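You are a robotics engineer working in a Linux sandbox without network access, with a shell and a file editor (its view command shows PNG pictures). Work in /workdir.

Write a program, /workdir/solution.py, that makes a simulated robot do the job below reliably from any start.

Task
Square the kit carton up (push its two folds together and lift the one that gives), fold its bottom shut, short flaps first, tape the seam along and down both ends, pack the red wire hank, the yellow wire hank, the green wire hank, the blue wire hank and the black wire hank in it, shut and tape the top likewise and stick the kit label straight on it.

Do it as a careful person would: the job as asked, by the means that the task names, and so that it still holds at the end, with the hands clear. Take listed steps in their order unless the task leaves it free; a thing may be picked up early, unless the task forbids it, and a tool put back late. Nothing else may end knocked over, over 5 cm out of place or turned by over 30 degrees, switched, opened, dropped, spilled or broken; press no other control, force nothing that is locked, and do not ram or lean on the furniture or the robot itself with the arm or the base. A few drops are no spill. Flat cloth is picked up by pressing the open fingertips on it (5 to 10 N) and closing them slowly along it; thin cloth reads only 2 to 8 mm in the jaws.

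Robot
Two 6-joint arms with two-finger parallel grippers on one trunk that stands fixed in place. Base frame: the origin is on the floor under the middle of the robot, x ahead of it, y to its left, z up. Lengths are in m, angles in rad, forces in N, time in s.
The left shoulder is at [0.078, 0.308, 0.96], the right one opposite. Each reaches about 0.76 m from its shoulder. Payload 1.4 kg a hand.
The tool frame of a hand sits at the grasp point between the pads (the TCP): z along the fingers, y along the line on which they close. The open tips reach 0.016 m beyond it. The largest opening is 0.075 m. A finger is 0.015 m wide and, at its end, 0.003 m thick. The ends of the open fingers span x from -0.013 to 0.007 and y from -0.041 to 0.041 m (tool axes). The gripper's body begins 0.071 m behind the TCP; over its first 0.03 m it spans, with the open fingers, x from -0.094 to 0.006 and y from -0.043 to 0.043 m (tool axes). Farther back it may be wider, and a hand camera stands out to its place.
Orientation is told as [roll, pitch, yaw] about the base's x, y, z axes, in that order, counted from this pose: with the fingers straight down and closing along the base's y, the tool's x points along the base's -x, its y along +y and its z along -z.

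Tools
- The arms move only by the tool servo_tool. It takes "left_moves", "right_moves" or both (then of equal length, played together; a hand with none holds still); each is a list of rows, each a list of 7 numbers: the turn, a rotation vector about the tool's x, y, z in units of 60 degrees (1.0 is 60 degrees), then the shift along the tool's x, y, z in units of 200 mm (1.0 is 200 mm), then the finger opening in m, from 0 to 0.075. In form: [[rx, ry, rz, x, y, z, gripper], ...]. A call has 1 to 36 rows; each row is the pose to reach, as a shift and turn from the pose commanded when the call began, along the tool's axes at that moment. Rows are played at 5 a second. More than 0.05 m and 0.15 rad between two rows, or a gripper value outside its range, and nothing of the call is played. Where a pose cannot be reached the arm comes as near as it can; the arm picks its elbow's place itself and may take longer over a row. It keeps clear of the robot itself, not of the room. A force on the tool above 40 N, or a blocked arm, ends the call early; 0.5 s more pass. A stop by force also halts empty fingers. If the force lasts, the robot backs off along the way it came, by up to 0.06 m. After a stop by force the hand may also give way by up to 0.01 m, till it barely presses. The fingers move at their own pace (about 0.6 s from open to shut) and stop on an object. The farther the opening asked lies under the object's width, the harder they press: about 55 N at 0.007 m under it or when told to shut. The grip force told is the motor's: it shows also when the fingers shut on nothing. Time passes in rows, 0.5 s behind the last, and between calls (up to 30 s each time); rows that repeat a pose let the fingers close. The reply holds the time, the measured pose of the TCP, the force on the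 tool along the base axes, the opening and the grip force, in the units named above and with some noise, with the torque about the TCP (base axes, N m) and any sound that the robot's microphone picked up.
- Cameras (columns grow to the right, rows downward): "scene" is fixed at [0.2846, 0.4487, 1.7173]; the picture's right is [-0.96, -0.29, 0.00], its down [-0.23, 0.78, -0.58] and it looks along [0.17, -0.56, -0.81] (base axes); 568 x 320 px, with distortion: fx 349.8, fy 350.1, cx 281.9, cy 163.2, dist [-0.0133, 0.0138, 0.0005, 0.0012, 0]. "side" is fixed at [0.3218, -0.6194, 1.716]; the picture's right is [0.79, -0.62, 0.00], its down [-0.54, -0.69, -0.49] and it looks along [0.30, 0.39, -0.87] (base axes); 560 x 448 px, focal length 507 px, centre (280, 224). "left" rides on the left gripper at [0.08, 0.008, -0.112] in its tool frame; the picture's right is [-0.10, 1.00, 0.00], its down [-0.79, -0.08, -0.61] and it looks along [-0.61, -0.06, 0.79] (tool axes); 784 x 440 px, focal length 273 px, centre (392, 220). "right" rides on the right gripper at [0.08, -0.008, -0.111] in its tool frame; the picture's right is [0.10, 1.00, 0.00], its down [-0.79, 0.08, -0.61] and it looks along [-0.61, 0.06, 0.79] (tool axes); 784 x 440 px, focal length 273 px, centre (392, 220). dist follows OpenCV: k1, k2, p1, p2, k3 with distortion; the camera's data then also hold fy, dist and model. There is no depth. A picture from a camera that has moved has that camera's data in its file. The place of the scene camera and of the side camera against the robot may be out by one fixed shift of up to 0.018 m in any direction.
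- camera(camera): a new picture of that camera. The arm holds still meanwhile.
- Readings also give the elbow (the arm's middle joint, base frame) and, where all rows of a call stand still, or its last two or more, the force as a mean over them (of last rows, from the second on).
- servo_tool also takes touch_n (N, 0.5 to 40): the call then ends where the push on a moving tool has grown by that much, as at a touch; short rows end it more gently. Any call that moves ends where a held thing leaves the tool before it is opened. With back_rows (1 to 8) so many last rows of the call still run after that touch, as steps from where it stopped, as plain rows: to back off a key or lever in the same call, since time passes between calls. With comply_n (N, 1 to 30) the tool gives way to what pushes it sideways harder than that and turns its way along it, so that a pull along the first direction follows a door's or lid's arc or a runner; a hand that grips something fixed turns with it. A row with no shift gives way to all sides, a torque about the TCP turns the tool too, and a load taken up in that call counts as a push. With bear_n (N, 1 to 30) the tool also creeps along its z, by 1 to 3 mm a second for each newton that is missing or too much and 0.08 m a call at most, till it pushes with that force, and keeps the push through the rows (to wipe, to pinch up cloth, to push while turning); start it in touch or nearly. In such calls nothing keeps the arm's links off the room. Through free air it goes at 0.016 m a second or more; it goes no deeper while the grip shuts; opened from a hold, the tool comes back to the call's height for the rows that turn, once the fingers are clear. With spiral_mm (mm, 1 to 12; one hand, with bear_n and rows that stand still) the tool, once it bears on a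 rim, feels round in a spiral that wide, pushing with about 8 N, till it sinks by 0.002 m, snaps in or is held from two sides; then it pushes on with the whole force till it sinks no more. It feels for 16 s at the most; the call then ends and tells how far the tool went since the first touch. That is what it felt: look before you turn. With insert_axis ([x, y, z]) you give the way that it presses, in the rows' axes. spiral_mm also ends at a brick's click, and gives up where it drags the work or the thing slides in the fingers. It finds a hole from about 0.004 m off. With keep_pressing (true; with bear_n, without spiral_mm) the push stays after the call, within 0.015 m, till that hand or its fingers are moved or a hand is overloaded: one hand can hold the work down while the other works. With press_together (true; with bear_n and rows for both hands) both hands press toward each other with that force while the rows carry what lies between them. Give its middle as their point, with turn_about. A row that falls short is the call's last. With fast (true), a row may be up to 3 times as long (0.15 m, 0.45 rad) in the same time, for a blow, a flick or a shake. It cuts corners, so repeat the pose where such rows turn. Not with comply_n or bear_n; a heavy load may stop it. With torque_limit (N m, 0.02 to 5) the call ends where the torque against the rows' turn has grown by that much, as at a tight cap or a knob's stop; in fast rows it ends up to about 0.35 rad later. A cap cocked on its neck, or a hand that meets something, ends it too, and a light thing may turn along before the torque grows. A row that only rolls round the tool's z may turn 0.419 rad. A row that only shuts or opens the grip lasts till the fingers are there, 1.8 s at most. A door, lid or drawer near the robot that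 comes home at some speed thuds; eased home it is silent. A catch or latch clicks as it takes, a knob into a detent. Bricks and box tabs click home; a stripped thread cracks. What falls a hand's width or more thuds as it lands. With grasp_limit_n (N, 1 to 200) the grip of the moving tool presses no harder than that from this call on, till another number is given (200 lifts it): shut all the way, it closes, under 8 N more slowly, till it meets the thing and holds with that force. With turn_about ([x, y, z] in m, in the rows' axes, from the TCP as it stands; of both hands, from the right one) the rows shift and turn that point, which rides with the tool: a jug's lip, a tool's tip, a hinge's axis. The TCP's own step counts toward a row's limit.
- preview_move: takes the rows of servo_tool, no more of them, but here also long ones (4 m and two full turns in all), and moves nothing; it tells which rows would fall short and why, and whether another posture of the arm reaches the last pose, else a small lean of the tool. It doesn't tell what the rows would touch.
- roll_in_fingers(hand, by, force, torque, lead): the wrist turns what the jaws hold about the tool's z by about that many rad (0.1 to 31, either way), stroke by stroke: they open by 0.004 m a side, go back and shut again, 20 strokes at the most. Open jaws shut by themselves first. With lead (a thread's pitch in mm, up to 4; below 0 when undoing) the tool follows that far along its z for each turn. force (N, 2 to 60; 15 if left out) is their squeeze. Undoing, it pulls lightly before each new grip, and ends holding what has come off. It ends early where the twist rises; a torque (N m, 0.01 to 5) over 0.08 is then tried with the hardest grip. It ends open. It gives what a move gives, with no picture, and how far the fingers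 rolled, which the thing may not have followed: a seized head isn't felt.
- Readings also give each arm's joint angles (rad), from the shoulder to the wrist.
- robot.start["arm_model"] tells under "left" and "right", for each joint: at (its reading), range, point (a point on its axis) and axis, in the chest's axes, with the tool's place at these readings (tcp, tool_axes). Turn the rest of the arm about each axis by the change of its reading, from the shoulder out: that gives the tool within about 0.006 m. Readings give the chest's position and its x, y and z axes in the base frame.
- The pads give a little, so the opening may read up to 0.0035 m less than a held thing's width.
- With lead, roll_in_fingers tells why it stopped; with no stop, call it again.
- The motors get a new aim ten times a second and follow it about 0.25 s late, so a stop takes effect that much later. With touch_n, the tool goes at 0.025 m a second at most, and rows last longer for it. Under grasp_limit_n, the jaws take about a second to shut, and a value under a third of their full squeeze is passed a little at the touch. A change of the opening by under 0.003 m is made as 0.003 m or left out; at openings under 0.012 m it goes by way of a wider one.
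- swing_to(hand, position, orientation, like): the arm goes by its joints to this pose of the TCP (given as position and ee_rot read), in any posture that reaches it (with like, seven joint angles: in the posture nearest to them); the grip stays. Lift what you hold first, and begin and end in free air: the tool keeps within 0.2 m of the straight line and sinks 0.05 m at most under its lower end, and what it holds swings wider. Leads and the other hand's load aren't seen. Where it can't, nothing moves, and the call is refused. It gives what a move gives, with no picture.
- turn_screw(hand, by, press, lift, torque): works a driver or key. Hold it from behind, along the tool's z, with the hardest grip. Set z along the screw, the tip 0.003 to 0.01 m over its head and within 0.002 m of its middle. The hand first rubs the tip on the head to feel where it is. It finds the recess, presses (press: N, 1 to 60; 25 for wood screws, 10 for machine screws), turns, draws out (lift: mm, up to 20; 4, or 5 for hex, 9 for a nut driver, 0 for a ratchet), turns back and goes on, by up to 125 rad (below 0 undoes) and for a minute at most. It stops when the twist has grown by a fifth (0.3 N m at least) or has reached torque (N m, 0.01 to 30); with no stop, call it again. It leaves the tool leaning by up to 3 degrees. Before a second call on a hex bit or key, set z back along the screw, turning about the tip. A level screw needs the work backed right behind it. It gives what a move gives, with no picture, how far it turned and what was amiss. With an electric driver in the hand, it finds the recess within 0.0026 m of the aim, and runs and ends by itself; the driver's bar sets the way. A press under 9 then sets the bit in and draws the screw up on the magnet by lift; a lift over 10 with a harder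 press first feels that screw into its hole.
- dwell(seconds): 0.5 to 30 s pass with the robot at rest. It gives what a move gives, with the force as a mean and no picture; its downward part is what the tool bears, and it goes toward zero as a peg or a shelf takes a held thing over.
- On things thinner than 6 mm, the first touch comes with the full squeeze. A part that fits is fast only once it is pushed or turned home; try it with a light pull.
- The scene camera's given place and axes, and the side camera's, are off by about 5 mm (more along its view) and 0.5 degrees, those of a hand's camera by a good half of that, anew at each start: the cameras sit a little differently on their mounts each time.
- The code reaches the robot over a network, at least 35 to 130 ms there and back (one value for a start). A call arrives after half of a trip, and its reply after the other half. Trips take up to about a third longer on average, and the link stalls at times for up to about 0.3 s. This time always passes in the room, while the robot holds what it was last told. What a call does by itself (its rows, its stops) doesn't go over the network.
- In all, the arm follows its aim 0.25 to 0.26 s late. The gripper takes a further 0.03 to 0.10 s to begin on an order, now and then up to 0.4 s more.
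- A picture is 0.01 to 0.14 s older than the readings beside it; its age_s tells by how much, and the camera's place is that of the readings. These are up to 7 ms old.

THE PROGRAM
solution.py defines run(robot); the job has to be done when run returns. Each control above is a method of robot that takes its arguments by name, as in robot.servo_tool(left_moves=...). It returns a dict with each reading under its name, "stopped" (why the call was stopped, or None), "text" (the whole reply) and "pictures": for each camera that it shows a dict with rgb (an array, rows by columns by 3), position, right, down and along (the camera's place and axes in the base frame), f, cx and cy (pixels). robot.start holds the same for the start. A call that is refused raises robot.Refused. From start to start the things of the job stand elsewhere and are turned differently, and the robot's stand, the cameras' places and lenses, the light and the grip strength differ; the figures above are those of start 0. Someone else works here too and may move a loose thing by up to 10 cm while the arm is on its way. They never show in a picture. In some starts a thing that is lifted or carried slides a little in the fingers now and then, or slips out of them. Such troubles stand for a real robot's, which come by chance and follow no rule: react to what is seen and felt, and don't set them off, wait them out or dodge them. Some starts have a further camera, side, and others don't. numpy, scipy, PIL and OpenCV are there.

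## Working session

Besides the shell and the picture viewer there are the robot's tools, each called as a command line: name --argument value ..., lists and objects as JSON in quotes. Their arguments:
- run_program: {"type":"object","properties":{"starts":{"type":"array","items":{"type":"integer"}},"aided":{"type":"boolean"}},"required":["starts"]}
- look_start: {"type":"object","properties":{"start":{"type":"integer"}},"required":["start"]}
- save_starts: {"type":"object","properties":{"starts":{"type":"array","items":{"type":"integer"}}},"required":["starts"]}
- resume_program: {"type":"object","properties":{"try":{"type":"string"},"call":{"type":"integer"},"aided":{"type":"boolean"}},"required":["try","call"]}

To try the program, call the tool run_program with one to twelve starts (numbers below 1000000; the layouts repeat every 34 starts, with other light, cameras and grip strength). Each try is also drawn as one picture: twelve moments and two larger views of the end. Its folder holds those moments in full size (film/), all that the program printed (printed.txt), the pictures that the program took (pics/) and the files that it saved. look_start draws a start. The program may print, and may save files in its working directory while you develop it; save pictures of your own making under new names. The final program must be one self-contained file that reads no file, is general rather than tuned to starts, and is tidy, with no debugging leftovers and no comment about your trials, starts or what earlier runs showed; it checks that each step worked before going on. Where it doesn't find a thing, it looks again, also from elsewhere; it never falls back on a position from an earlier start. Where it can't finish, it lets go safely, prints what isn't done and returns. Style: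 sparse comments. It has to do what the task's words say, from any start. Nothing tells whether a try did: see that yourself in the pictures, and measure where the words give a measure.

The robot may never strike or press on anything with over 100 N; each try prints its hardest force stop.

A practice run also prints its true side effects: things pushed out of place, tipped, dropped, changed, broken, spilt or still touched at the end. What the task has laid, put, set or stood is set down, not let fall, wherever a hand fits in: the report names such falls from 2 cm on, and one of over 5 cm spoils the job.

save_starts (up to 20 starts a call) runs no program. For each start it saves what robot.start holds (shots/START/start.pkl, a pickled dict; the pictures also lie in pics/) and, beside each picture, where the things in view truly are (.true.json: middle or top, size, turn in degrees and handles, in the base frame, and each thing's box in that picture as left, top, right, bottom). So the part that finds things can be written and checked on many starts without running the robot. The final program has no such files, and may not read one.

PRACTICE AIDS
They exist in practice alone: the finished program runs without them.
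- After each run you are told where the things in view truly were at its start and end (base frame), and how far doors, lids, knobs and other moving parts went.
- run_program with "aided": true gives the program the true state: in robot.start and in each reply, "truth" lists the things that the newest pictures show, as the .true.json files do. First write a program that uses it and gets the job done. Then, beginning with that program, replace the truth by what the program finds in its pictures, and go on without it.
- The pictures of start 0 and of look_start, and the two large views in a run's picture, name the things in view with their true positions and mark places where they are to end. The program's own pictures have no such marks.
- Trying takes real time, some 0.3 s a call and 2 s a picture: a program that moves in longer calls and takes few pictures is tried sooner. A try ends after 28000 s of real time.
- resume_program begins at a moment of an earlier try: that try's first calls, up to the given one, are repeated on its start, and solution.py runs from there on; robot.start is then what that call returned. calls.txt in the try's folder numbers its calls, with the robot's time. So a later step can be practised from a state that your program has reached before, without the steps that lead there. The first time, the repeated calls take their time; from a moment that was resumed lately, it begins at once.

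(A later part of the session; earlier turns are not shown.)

View /workdir/out/a.png

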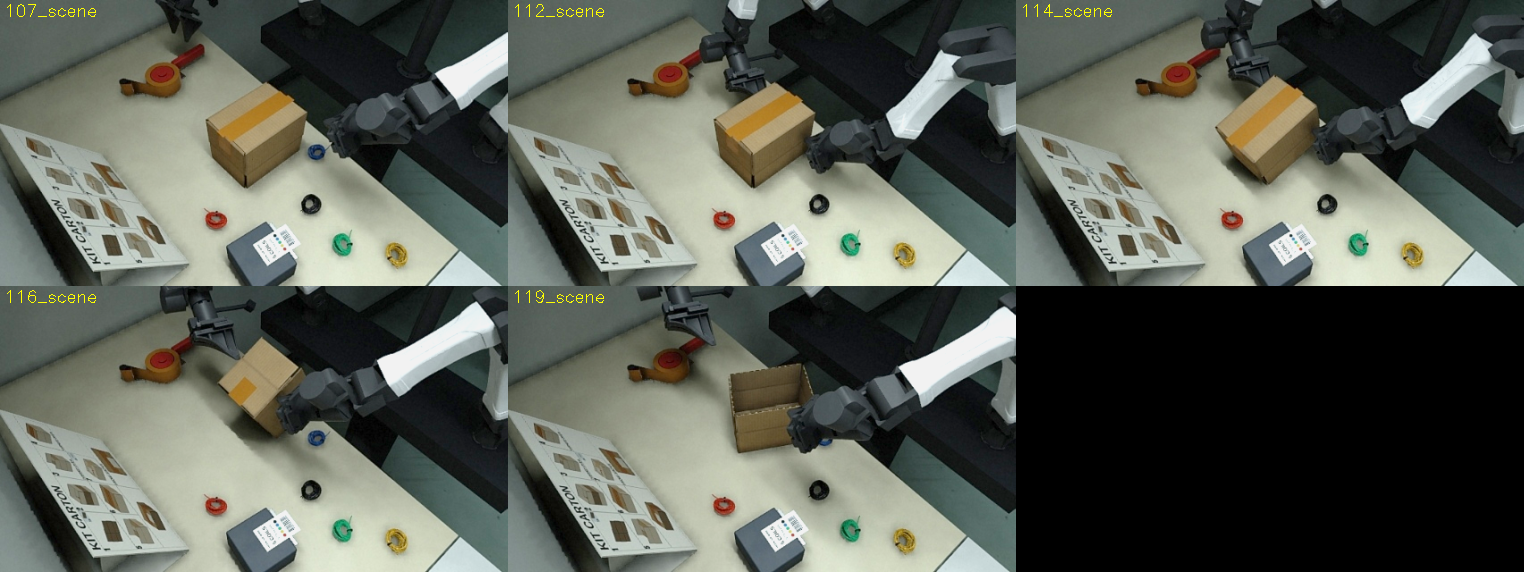

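```bash
cd /workdir; ls; ls dev; wc -l dev/*.py; cat dev/kin.py dev/motion.py
```

```text
dev
out
pics
runs
shots
solution.py
start0
__pycache__
ba_gun.py
crop.py
devrun.py
dry.py
dry0.sh
fit.py
geo.py
gunx.py
harness.py
job.py
jq.py
kin.py
lg.sh
ls.py
mk.sh
motion.py
ortho.py
sheet.py
t1.py
t2.py
t3.py
t4.py
t5.py
t6.py
t7.py
t8.py
   38 dev/ba_gun.py
   16 dev/crop.py
   24 dev/devrun.py
   46 dev/dry.py
   24 dev/fit.py
   54 dev/geo.py
   12 dev/gunx.py
  115 dev/harness.py
  245 dev/job.py
   15 dev/jq.py
  119 dev/kin.py
   11 dev/ls.py
  183 dev/motion.py
   22 dev/ortho.py
   26 dev/sheet.py
   12 dev/t1.py
   11 dev/t2.py
   10 dev/t3.py
   29 dev/t4.py
   14 dev/t5.py
   17 dev/t6.py
   11 dev/t7.py
   28 dev/t8.py
 1082 total
import numpy as np
from scipy.spatial.transform import Rotation

X, Y, Z = np.eye(3)
DOWN = np.diag([-1.0, 1.0, -1.0])
TABLE = 0.74
SIDES = {'left': 1, 'right': -1}
UPPER, FORE, FORE_BEND, WRIST = 0.264, 0.25224, 0.24017, 0.074
WRIST_TO_TCP = np.array([0.044, 0.0, 0.1663])
Q_LOW = np.array([-2.58, -1.536, 0.035, -1.536, -1.536, -2.06])
Q_HIGH = np.array([2.58, 2.059, 3.054, 1.536, 1.536, 2.06])


def vec(*a):
    return np.array(a, float)


def norm(v):
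    return float(np.linalg.norm(v))


def unit(v):
    return np.asarray(v, float) / (norm(v) + 1e-12)


def wrap(a):
    return (a + np.pi) % (2 * np.pi) - np.pi


def turn(axis, angle):
    x, y, z = unit(axis)
    k = np.array([[0, -z, y], [z, 0, -x], [-y, x, 0]])
    return np.eye(3) + np.sin(angle) * k + (1 - np.cos(angle)) * k @ k


def exp_rot(rv):
    return turn(rv, norm(rv))


def log_rot(R):
    return Rotation.from_matrix(R).as_rotvec()


def from_rpy(rpy):
    return Rotation.from_euler('xyz', rpy).as_matrix() @ DOWN


def to_rpy(R):
    return Rotation.from_matrix(R @ DOWN).as_euler('xyz')


def tool_axes(z, y=None, x=None):
    z = unit(z)
    if y is None:
        y = np.cross(z, x)
    y = unit(y - z * np.dot(y, z))
    return np.column_stack([np.cross(y, z), y, z])


def joints_read(side, reading):
    q = np.delete(np.array(reading, float), 2)
    q[4] -= np.pi / 2
    return q * vec(-1, 1, 1, 1, -1, -1) if side == 'left' else q


def joints_told(side, q):
    q = q * vec(-1, 1, 1, 1, -1, -1) if side == 'left' else np.array(q)
    q[4] += np.pi / 2
    return np.insert(q, 2, 0.0).tolist()


def chain(side, q):
    """Shoulder, elbow, two wrist points, the TCP and the tool's axes."""
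    out = vec(np.cos(q[0]), np.sin(q[0]), 0)
    pts = [vec(0.06, 0.3 * SIDES[side], 0.96) + 0.02 * out]
    pitch = q[1] + q[2] + q[3]
    for length, a in ((UPPER, q[1]), (FORE, q[1] + q[2] - FORE_BEND), (WRIST, pitch)):
        pts.append(pts[-1] + length * (np.sin(a) * out + np.cos(a) * Z))
    R = turn(Z, q[0]) @ turn(Y, pitch) @ turn(X, q[4]) @ turn(Z, q[5])
    return pts + [pts[-1] + R @ WRIST_TO_TCP], R


def ik(side, p, R):
    """Joint angles and their least distance from a limit (below 0: out of reach)."""
    w = p - R @ WRIST_TO_TCP - vec(0.06, 0.3 * SIDES[side], 0.96)
    yaw = np.arctan2(w[1], w[0])
    M = turn(Z, -yaw) @ R
    pitch = np.arctan2(M[0, 2], M[2, 2]) % (2 * np.pi)
    r = np.hypot(w[0], w[1]) - 0.02 - WRIST * np.sin(pitch)
    h = w[2] - WRIST * np.cos(pitch)
    d = np.hypot(r, h)
    bend = np.arccos(np.clip((d * d - UPPER ** 2 - FORE ** 2) / (2 * UPPER * FORE), -1, 1))
    q1 = np.arctan2(r, h) - np.arctan2(FORE * np.sin(bend), UPPER + FORE * np.cos(bend))
    q2 = bend + FORE_BEND
    q = vec(yaw, q1, q2, wrap(pitch - q1 - q2), -np.arcsin(np.clip(M[1, 2], -1, 1)),
            np.arctan2(M[1, 0], M[1, 1]))
    return q, min((q - Q_LOW).min(), (Q_HIGH - q).min(), 8 * (UPPER + FORE - d))


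def eased(side, p, R, most=0.45, spare=0.03):
    """R, pitched outward just as far as the arm needs to reach p."""
    across = np.cross(Z, p - vec(0.06, 0.3 * SIDES[side], 0))
    best, best_margin = R, ik(side, p, R)[1]
    for angle in np.arange(0.02, most, 0.02):
        if best_margin >= spare:
            break
        pitched = turn(across, -angle) @ R
        margin = ik(side, p, pitched)[1]
        if margin > best_margin + 0.005:
            best, best_margin = pitched, margin
    return best


def jacobian(side, q):
    pts, R = chain(side, q)
    across = vec(-np.sin(q[0]), np.cos(q[0]), 0)
    axes = [Z, across, across, across, (R @ turn(Z, -q[5]))[:, 0], R[:, 2]]
    pivots = [vec(0.06, 0.3 * SIDES[side], 0), *pts[:4], pts[3]]
    return np.array([[*np.cross(a, pts[4] - c), *a] for a, c in zip(axes, pivots)]).T
from kin import *

DRY_FRICTION = vec(0.006, -0.004, 0.019, 0.020, 0.0175, 0.017)
LOAD_FRICTION = vec(0, 0.08, 0, 0.09, 0.07, 0)
BIAS = vec(0, -0.001, -0.004, 0, 0, 0)
STIFFNESS = vec(80, 80, 80, 10, 10, 10)
OPEN = 0.075


class Failed(Exception):
    pass


class Hand:
    """One arm: its goal (p, R, g), the joint command that makes up for friction and load, and the readings."""

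    def __init__(self, side, reply):
        self.side = side
        self.g = OPEN
        self.weight = None
        self.read(reply)
        self.resync()
        self.exact = True

    def read(self, reply):
        s = self.side
        self.pos = np.array(reply[s + '_position'], float)
        self.rot = from_rpy(reply[s + '_ee_rot'])
        self.q = ik(s, self.pos, self.rot)[0]
        self.force = np.array(reply.get(s + '_mean force', reply[s + '_wrist_force']), float)
        self.opening = reply[s + '_opening']

    def resync(self):
        self.p, self.R = self.pos, self.rot
        self.goal, self.command = self.q.copy(), self.q.copy()
        self.slack, self.push = np.zeros((2, 6))
        self.exact = False

    def friction(self, q):
        """How far each joint stays behind its command."""
        middle = chain(self.side, q)[1] @ vec(-0.034, 0, -0.106)
        levers = jacobian(self.side, q).T @ np.r_[Z, np.cross(middle, Z)]
        return DRY_FRICTION + LOAD_FRICTION * np.abs(levers) * (1.2 if self.weight else 1)

    def sag(self, q, push=None):
        """Joint offsets that carry what the hand holds and give a push at the TCP."""
        wrench = np.zeros(6)
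        if self.weight:
            newtons, centre = self.weight
            wrench += np.r_[newtons * Z, np.cross(chain(self.side, q)[1] @ centre, newtons * Z)]
        if push is not None:
            wrench[:len(push)] += push
        return jacobian(self.side, q).T @ wrench / STIFFNESS + BIAS


def blend(a, b, t):
    return (a[0] + (b[0] - a[0]) * t, a[1] @ exp_rot(log_rot(a[1].T @ b[1]) * t), b[2], a[3] + (b[3] - a[3]) * t)


def tcp(side, q):
    pts, R = chain(side, q)
    return pts[4], R


class Rig:
    def __init__(self, robot):
        self.robot = robot
        self.left, self.right = Hand('left', robot.start), Hand('right', robot.start)

    def call(self, name, **args):
        reply = getattr(self.robot, name)(**args)
        if 'left_position' in reply:
            self.left.read(reply)
            self.right.read(reply)
        return reply

    def picture(self, camera):
        return self.call('camera', camera=camera)['pictures'][camera]

    def play(self, plans, **options):
        """plans: {hand: [(joint command, opening), ...]}. True if all of it was played."""
        rows = {h: [] for h in plans}
        last = {h: h.command for h in plans}
        for i in range(len(next(iter(plans.values())))):
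            aim = {h: np.clip(plan[i][0], Q_LOW + 0.01, Q_HIGH - 0.01) for h, plan in plans.items()}
            ends = [(tcp(h.side, last[h]), tcp(h.side, aim[h])) for h in plans]
            n = int(max(max(norm(b[0] - a[0]) / 0.046, norm(log_rot(a[1].T @ b[1])) / 0.14) for a, b in ends)) + 1
            for h in plans:
                rows[h] += [(last[h] + (aim[h] - last[h]) * (k + 1) / n, plans[h][i][1]) for k in range(n)]
            last = aim
        total = len(next(iter(rows.values())))
        size = int(np.ceil(total / np.ceil(total / 36)))
        for first in range(0, total, size):
            moves = {}
            for h in plans:
                p0, R0 = tcp(h.side, h.command)
                poses = [(*tcp(h.side, q), g) for q, g in rows[h][first:first + size]]
                moves[h.side + '_moves'] = [[*(log_rot(R0.T @ R) * 3 / np.pi).tolist(), *(R0.T @ (p - p0) * 5).tolist(),
                                             float(g)] for p, R, g in poses]
            reply = self.call('servo_tool', **moves, **options)
            for h in plans:
                h.command, h.g = rows[h][first:first + size][-1]
            if reply['stopped'] or 'out of reach' in reply['text']:
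                for h in plans:
                    h.resync()
                return False
        return True

    def move(self, paths, step=0.03, swing=0.12, hold=1, push=None, **options):
        """paths: {hand: [(p, R, g[, push]), ...]}, played together; None keeps a value."""
        poses = {h: [(h.p, h.R, h.g, h.push)] for h in paths}
        for i in range(max(map(len, paths.values()))):
            legs = {}
            for h, path in paths.items():
                a = poses[h][-1]
                b = path[i] if i < len(path) else a
                force = b[3] if len(b) > 3 else (push or {}).get(h)
                wrench = np.zeros(6) if force is None else np.r_[force, np.zeros(6 - len(force))]
                legs[h] = a, (*(old if new is None else new for old, new in zip(a[:3], b)), wrench)
            n = max(max(norm(b[0] - a[0]) / step, norm(log_rot(a[1].T @ b[1])) / swing) for a, b in legs.values())
            n = max(1, int(np.ceil(n - 1e-6)))
            for h, (a, b) in legs.items():
                poses[h] += [blend(a, b, (k + 1) / n) for k in range(n)]
        poses = {h: [(p, eased(h.side, p, R), *rest) for p, R, *rest in v] for h, v in poses.items()}
        solved = {h: [ik(h.side, *pose[:2]) for pose in v[1:]] for h, v in poses.items()}
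        for h, v in solved.items():
            worst = int(np.argmin([margin for q, margin in v]))
            if v[worst][1] < -0.03:
                raise Failed(f'the {h.side} hand cannot reach {poses[h][worst + 1][0].round(3)} {v[worst][0].round(2)}')
        plans = {}
        for h, v in solved.items():
            plans[h] = []
            for (q, margin), (p, R, g, wrench) in zip(v, poses[h][1:]):
                friction = h.friction(q)
                h.slack = np.clip(h.slack + 6 * (q - h.goal), -friction, friction)
                h.goal, h.p, h.R, h.push = q, p, R, wrench
                plans[h].append((q + h.slack + h.sag(q, wrench), g))
            plans[h] += plans[h][-1:] * hold
        return self.play(plans, **options)

    def travel(self, paths, **options):
        """Like move, but by the joints from waypoint to waypoint, which keeps them within their ranges."""
        dense = {h: [] for h in paths}
        last = {h: (h.p, h.R) for h in paths}
        for i in range(max(map(len, paths.values()))):
            legs = {}
            for h, path in paths.items():
                p, R, g = path[min(i, len(path) - 1)][:3]
                p, R = last[h][0] if p is None else p, last[h][1] if R is None else R
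                legs[h] = ik(h.side, *last[h])[0], ik(h.side, p, eased(h.side, p, R))[0], g
                last[h] = tcp(h.side, legs[h][1])
            ends = [(tcp(h.side, a), tcp(h.side, b), np.abs(b - a).max()) for h, (a, b, g) in legs.items()]
            n = int(max(max(norm(b[0] - a[0]) / 0.034, norm(log_rot(a[1].T @ b[1])) / 0.11, q / 0.2) for a, b, q in ends)) + 1
            for h, (a, b, g) in legs.items():
                dense[h] += [(*tcp(h.side, a + (b - a) * (k + 1) / n), g) for k in range(n)]
        return self.move(dense, step=0.045, swing=0.14, **options)

    def go(self, hand, p=None, R=None, g=None, push=None, **options):
        return self.move({hand: [(None if p is None else np.array(p, float), R, g)]}, push={hand: push}, **options)

    def settle(self, *hands, tol=0.003, tries=2):
        """In free air, correct the command till the readings meet the goal."""
        for h in hands:
            if not h.exact:
                self.swing(h, h.p, h.R)
        for _ in range(tries):
            plans = {}
            for h in hands:
                if norm(h.pos - h.p) > tol or norm(log_rot(h.rot.T @ h.R)) > 8 * tol:
                    miss, friction = h.goal - h.q, 0.9 * h.friction(h.goal)
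                    lag = h.command - h.q - h.sag(h.goal)
                    h.slack = np.where(miss > 0.003, np.maximum(lag, friction), np.where(miss < -0.003, np.minimum(lag, -friction), h.slack))
                    plans[h] = [(h.goal + h.slack + h.sag(h.goal), h.g)] * 2
            if not plans:
                return
            self.play(plans)

    def swing(self, hand, p, R):
        reply = self.call('swing_to', hand=hand.side, position=[float(v) for v in p], orientation=to_rpy(R).tolist())
        hand.resync()
        if not reply['stopped']:
            hand.p, hand.R, hand.exact = np.array(p, float), R, True
            hand.goal = hand.command = ik(hand.side, hand.p, R)[0]
```

```bash
cd /workdir; cat dev/job.py dev/devrun.py dev/mk.sh dev/lg.sh
```

```text
from motion import *

LONG, WIDE, HIGH, FLAP, BOARD = 0.2, 0.14, 0.091, 0.07, 0.0035
TIP = vec(-0.003, 0, 0.016)
rad = np.radians
ROLLER, GRIP = vec(0.105, -0.062, 0.028), vec(-0.095, -0.026, 0.026)
GUN_HAND = tool_axes(vec(np.sin(rad(40)), 0, -np.cos(rad(40))), y=Y)


def az(degrees):
    return vec(np.cos(rad(degrees)), np.sin(rad(degrees)), 0)


def leaning(toward, degrees):
    """Finger direction: down, tipped toward a level direction."""
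    return toward * np.sin(rad(degrees)) - Z * np.cos(rad(degrees))


def tip(p, R, g=None, push=None, finger=0):
    """Waypoint with the fingertips' middle at p, or the tip of the finger on that side of the tool's y."""
    return p - R @ (TIP + finger * (g or 0) / 2 * Y), R, g, push


def tip_of(hand, finger=0):
    return hand.pos + hand.rot @ (TIP + finger * hand.opening / 2 * Y)


class Job:
    def __init__(self, rig, eyes):
        self.rig, self.eyes = rig, eyes
        self.left, self.right = rig.left, rig.right

    def land(self, goals):
        """Lower the fingertips till they bear on what lies at about these points."""
        self.rig.move({h: [tip(p + 0.02 * Z, R, g)] for h, (p, R, g) in goals.items()})
        depth = {h: 0.002 for h in goals}
        while depth:
            self.rig.move({h: [tip(goals[h][0] - d * Z, *goals[h][1:])] for h, d in depth.items()}, step=0.004)
            depth = {h: d + 0.005 for h, d in depth.items() if h.pos[2] - h.p[2] < 0.006 and d < 0.014}

    def squeeze_open(self, g=0.011):
        """Push the folds together and lift the raised one. The rear finger on the table sets the height of the other."""
        rig, L, R = self.rig, self.left, self.right
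        c, u = self.eyes.flat()
        v = np.cross(Z, u)
        stop = tool_axes(leaning(u, 23) + 0.2 * v, y=-u) @ turn(Z, -0.1)
        ram = tool_axes(leaning(-u, 25) + 0.2 * v, y=-u) @ turn(Z, 0.1)
        a, b = c - 0.116 * u, c + (0.256 + g / 2) * u + 0.003 * Z
        if L.p[2] > TABLE + 0.1:
            rig.move({L: [tip(a + 0.1 * Z, stop, 0)], R: [tip(b + 0.1 * Z, ram, g)]})
        self.land({L: (a, stop, 0), R: (b, ram, g)})
        low, r0 = L.pos[2], R.pos
        span = lambda: (tip_of(R, 1) - tip_of(L)) @ u
        l0 = L.pos
        for _ in range(8):
            before = span()
            l0 = l0 + u * ((L.pos - l0) @ u + np.clip(before - 0.335, 0.006, 0.02))
            rig.move({L: [(l0, stop, 0, 4 * u - 3 * Z)], R: [(r0, ram, g, -4 * Z)]}, step=0.008)
            if before - span() < 0.003 and span() < 0.348:
                break
        l0, r0 = vec(*L.pos[:2], low), vec(*R.pos[:2], r0[2])
        fold, corner = tip_of(L), tip_of(R, 1)
        anchor = lambda force: (l0, stop, 0, force * u - 6 * Z)
        arc = lambda angle: WIDE * (np.cos(rad(angle)) * u + np.sin(rad(angle)) * Z - u)
        rig.move({L: [anchor(8)], R: [(r0, ram, g, -8 * u - 4 * Z)]})
        flat = span()
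        print('span', flat)
        for force, angle in ((15, 0), (20, 2), (21, 6), (20, 10), (14, 18), (8, 27)):
            rig.move({L: [anchor(force)], R: [(r0 + arc(angle), ram, g, -force * u)]})
            print('span', span())
            if span() < flat - 0.016 and angle < 3:
                break
        opened = angle > 20 and span() < flat - 0.011
        if opened:
            path = (40, 55, 70, 85, 70, 55, 42)
            rig.move({L: [anchor(2)] * 7, R: [(r0 + arc(t), ram, g, -u * (4 if t == 40 else 1)) for t in path]})
            self.held = u, corner - WIDE * u, anchor(1)
            return True
        rig.move({L: [anchor(5), anchor(0)], R: [(r0 + arc(min(angle, 5)), ram, g, -5 * u), (r0, ram, g)]}, step=0.015)
        rig.move({L: [(l0 - 0.008 * u + 0.01 * Z, stop, 0), (l0 - 0.015 * u + 0.03 * Z, stop, 0)],
                  R: [(r0 + 0.012 * u + 0.004 * Z, ram, g), (r0 + 0.025 * u + 0.03 * Z, ram, g)]}, step=0.01)
        return False

    def open_up(self):
        if not any(self.squeeze_open(g) for g in (0.011, 0.008, 0.014, 0.011, 0.005, 0.016)):
            raise Failed('the carton does not open')

    def break_creases(self):
        """Lay the tube over the other way, so that it springs back to square."""
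        rig, L, R = self.rig, self.left, self.right
        u, hinge, anchor = self.held
        v, g = np.cross(Z, u), 0.05
        corner = lambda t: vec(*hinge[:2], TABLE + 2 * BOARD) + WIDE * (np.cos(rad(t)) * u + np.sin(rad(t)) * Z)

        def cap(t, back, up=0.0, lean=30, push=None):
            return tip(corner(t) - back * u + up * Z, tool_axes(leaning(-u, lean) + 0.2 * v, y=-u), g, push, 1)
        l0, stop = anchor[:2]
        fold = l0 + stop @ TIP
        stop = turn(v, -rad(14)) @ stop
        rig.move({L: [tip(fold, stop, 0, -5 * Z)], R: [(R.p + 0.03 * u, None, None), cap(40, -0.01, 0.04), cap(40, 0.006, 0.035)]})
        rig.settle(R)
        rig.move({R: [cap(28, 0.02)]}, step=0.02)
        rig.move({R: [cap(32, 0.055), cap(42, 0.058), cap(55, 0.056), cap(70, 0.052), cap(85, 0.046, push=-2 * u),
                      cap(97, 0.044, push=-2 * u - 5 * Z), cap(99, 0.044, push=-13 * Z)]}, step=0.02)
        rig.move({L: [tip(fold - 0.02 * u + 0.015 * Z, stop), tip(fold - 0.1 * u + 0.16 * Z, stop), tip(fold - 0.2 * u + 0.2 * Z, stop)]})
        rig.move({R: [cap(110, 0.044, lean=25, push=-9 * Z), cap(120, 0.044, lean=15, push=-6 * Z)]}, step=0.02)
        rig.move({R: [cap(t, 0.044, lean=3, push=-3 * Z) for t in (130, 138)]}, step=0.02)
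        rig.call('dwell', seconds=8)
        rig.move({R: [cap(t, 0.044, lean=3, push=-3 * Z) for t in (130, 115, 100, 93)] + [cap(90, 0.044, 0.05, lean=3)]}, step=0.02)

    def stand_up(self, spot=vec(0.43, -0.14, 0)):
        """Take the lying tube by its upper near flap and set it down on its other end."""
        rig, R = self.rig, self.right
        c, u, wall = self.eyes.lying()
        v = np.cross(Z, u)
        level = tool_axes(v * np.cos(rad(25)) - u * np.sin(rad(25)), x=u)
        pitch = lambda a: turn(u, -rad(a)) @ level
        grip = c + (0.02 + WIDE * np.cos(rad(wall))) * u - 0.1 * v + 0.147 * Z
        back = -pitch(30)[:, 2]
        rig.move({R: [(R.p + 0.04 * Z, None, None), (grip + 0.05 * back + 0.08 * Z, pitch(60), 0.05), (grip + 0.05 * back, pitch(30), 0.05)]})
        rig.settle(R)
        rig.move({R: [(grip, None, None)]})
        rig.move({R: [(None, None, 0)]}, hold=4)
        top = spot + vec(0.07, -0.02, 0.96)
        self.eyes.note('scene')
        hang = turn(Z, -np.arctan2(v[1], v[0])) @ pitch(90)
        rig.move({R: [(grip + 0.06 * Z, pitch(45), 0), (top + 0.05 * Z, hang, 0), (top + 0.01 * Z, hang, 0)]})
        self.eyes.note('scene')
        rig.move({R: [(top, hang, 0)]}, step=0.005)
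        rig.move({R: [(None, None, 0.04)]}, hold=3)
        rig.move({R: [(top + 0.06 * Z, hang, 0.04)]})
        self.eyes.note('scene')

    def finger_on_flap(self, hand, c, across, half, angle, force=0.0, out=0.0, up=0.0, r=0.052):
        inward = -SIDES[hand.side] * across
        along = Z * np.cos(rad(angle)) + inward * np.sin(rad(angle))
        normal = inward * np.cos(rad(angle)) - Z * np.sin(rad(angle))
        ahead = np.cross(across, Z)
        R = tool_axes(leaning(inward, np.interp(angle, (93, 120, 150), (32, 15, 5))) + 0.28 * ahead, x=-ahead)
        return tip(c - (half + out) * inward + r * along - 0.005 * normal + up * Z, R, 0, force * normal)

    def fold_pair(self, c, across, half, most):
        rig, hands = self.rig, (self.left, self.right)
        on = lambda h, *a, **k: self.finger_on_flap(h, c, across, half, *a, **k)
        rig.move({h: [on(h, 0, out=0.03, up=0.07), on(h, 0, out=0.02)] for h in hands})
        rig.settle(*hands)
        rig.move({h: [on(h, 0), on(h, 15, 3)] + [on(h, a, 4) for a in np.linspace(30, most, 8)] for h in hands}, step=0.012)
        return on

    def fold_short(self, most=150, seconds=2):
        rig, hands = self.rig, (self.left, self.right)
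        c, across = self.eyes.upright()
        on = self.fold_pair(c, across, LONG / 2, most)
        self.eyes.note('scene')
        rig.call('dwell', seconds=seconds)
        rig.move({h: [on(h, 125), on(h, 100), on(h, 70, up=0.04)] for h in hands}, step=0.012)
        self.eyes.note('scene')

    def turn_box(self, spot=vec(0.45, -0.13, 0)):
        """Take the box by its far long flap and turn it so that its seam points ahead."""
        rig, L, R = self.rig, self.left, self.right
        c, along = self.eyes.upright()
        ahead = np.cross(along, Z)
        grip = c + (WIDE / 2 + 0.002) * ahead + 0.055 * Z
        hold = tool_axes(leaning(along, 20), x=-along)
        final = turn(Z, -np.arctan2(along[1], along[0])) @ hold
        end = vec(*spot[:2], grip[2]) - (WIDE / 2 + 0.002) * Y
        rig.move({L: [(L.p + 0.03 * Z, None, None), (vec(0.36, 0.15, 1.02), None, None)],
                  R: [(R.p + 0.05 * Z, None, None), (grip + 0.06 * Z, hold, 0.05)]})
        rig.move({R: [(grip, None, None)]})
        rig.move({R: [(None, None, 0)]}, hold=4)
        rig.move({R: [(grip + 0.008 * Z, None, None), (end + 0.008 * Z, final, None), (end, None, None)]})
        rig.move({R: [(None, None, 0.04)]}, hold=3)
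        rig.move({R: [(end + 0.05 * Z, None, None)]})

    def fold_long(self):
        rig, hands = self.rig, (self.left, self.right)
        c, across = self.eyes.upright()
        on = self.fold_pair(c + 0.003 * Z, across, WIDE / 2, 92)
        self.eyes.note('scene', 'left')
        self.on = c, across

    def bar(self, along, across, up=0.0, force=0.0, lean=55):
        """The shut left fingers, laid from the left onto the top of the box."""
        c, w = self.on
        s = np.cross(w, Z)
        return tip(c + along * s + across * w + up * Z, tool_axes(leaning(-w, lean) + 0.3 * s, x=-s), 0, -force * Z)

    def hold_flaps(self):
        rig, L, R = self.rig, self.left, self.right
        c, across = self.on
        self.on = vec(*c[:2], c[2] + 0.005), across
        rig.move({L: [self.bar(-0.005, 0.025, 0.008, 2, 40), self.bar(-0.05, 0.02, 0.008, 2), self.bar(-0.055, -0.015, 0.007, 2),
                      self.bar(-0.055, -0.015, 0, 10)]}, step=0.015)
        rig.move({R: [(R.p + 0.04 * Z - 0.03 * across, None, None), (R.p + 0.08 * Z - 0.12 * across, None, OPEN)]})
        self.eyes.note('scene', 'left')

    def take_gun(self):
        rig, R = self.rig, self.right
        o, G = self.eyes.gun()
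        self.rest = o + G @ GRIP, G @ GUN_HAND
        p, rot = self.rest
        rig.move({R: [(p + 0.12 * Z, rot, OPEN), (p + 0.06 * Z, rot, OPEN)]})
        rig.settle(R)
        rig.go(R, p, step=0.015)
        rig.go(R, g=0, hold=3)
        R.weight = 4.5, GUN_HAND.T @ (vec(-0.005, -0.01, 0.026) - GRIP)
        rig.go(R, p + 0.2 * Z)

    def put_gun_back(self):
        rig, R = self.rig, self.right
        p, rot = self.rest
        rig.travel({R: [(p + 0.24 * Z, rot, None), (p + 0.12 * Z, rot, None)]})
        rig.go(R, p + 0.02 * Z)
        rig.settle(R)
        rig.go(R, p - 0.002 * Z, step=0.005)
        R.weight = None
        rig.go(R, p, hold=2)
        rig.go(R, g=0.06, hold=3)
        rig.go(R, p + 0.12 * Z)

    def tip_over(self, spot=vec(0.47, -0.15, 0)):
        """Squeeze the box near its far top edge and walk it over its far lower edge, onto that end wall."""
        rig, hands = self.rig, (self.left, self.right)
        c, across = self.eyes.upright()
        ahead = np.cross(across, Z)

        def through(*steps, **options):
            def pose(h, middle, gap=0.0, squeeze=0.0, push=0 * Z):
                inward = -SIDES[h.side] * across
                R = tool_axes(leaning(inward, 58) + 0.3 * ahead, x=-ahead)
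                return tip(middle - (WIDE / 2 + 0.004 + gap) * inward, R, 0, squeeze * inward + push)
            return rig.move({h: [pose(h, *step) for step in steps] for h in hands}, **options)
        start, end = vec(*c[:2], TABLE + 0.088) - 0.072 * ahead, vec(*spot[:2], TABLE + 0.173)
        through((start + 0.11 * Z, 0.05), (start, 0.02))
        rig.settle(*hands)
        through((start,), (start, 0, 7), step=0.006, hold=2)
        self.eyes.note('scene')
        through((start + 0.05 * Z + 0.01 * ahead, 0, 7), step=0.01)
        self.eyes.note('scene')
        through((end - 0.05 * ahead + 0.04 * Z, 0, 7), step=0.01)
        self.eyes.note('scene')
        through((end, 0, 7), step=0.008)
        through((end, 0, 1), (end, 0.03), (end + 0.08 * Z, 0.06), step=0.015)
        self.eyes.note('scene')
from harness import *
from gunx import pose,press,gun_axes
from job import *
class Truth:
    def __init__(s,log,rig): s.log,s.rig=log,rig
    def note(s,*cams): looks(s.rig,*(cams or ('left','right')))
    def flat(s):
        looks(s.rig,'scene'); c,u,v=carton_truth(s.log); return c,u
    def lying(s):
        c,u=s.flat(); return c,u,wall(s.log)
    def upright(s):
        looks(s.rig,'scene'); c,a,w=inside(s.log,0.9); a=a if abs(a[1])>0.7 else w
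        print('   box',c,a); return c,a*np.sign(a[1])
    def gun(s):
        G=turn(Z,rad(7)); return vec(0.459,-0.526,TABLE)+G@vec(0.0345,0.008,0),G
    def box(s):
        looks(s.rig,'scene'); c,a,w,F=walls(s.log); return c,a,wall(s.log)
def play(robot,steps,ck=None,eyes=Truth):
    log,rig,extra=begin(robot,ck); job=Job(rig,eyes(log,rig)); vars(job).update(extra)
    for st in steps:
        print('==',st); name,*args=st if isinstance(st,tuple) else (st,)
        (name(job,*args) if callable(name) else getattr(job,name)(*args))
        save(log,rig,**{k:v for k,v in vars(job).items() if k not in('rig','eyes','left','right')})
    return job
#!/bin/bash
# mk.sh RUN CALL "steps" (RUN = s: from the start of that start number); extra code on stdin if 4th arg is -
cd /workdir
{ echo "import sys; sys.path.insert(0,'/workdir/dev')"; echo "from devrun import *"
  [ "$4" = - ] && cat
  echo "def run(robot):"
  if [ "$1" = s ]; then echo "    play(robot,[$3])"; else echo "    play(robot,[$3],ck=('$1',$2))"; fi; } > solution.py
python dev/dry.py $1 $2 2>&1 | tail -${N:-12}
#!/bin/bash
cd /workdir; d=$(ls -d runs/${2:-}* | tail -1); echo $d; cat $d/log.txt | sed 's/ o0.0 / /g; s/{.stops so far.*//; s/STOP stopped in row/STOP/; s/\([^0-9]\)0\.\([0-9]\)/\1.\2/g; s/\. / /g; s/\.\]/]/g; s/the force on the tool passed its limit/force/; s/the arm was blocked.*/blocked/' | cut -c1-${1:-190} | head -${H:-70}
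```

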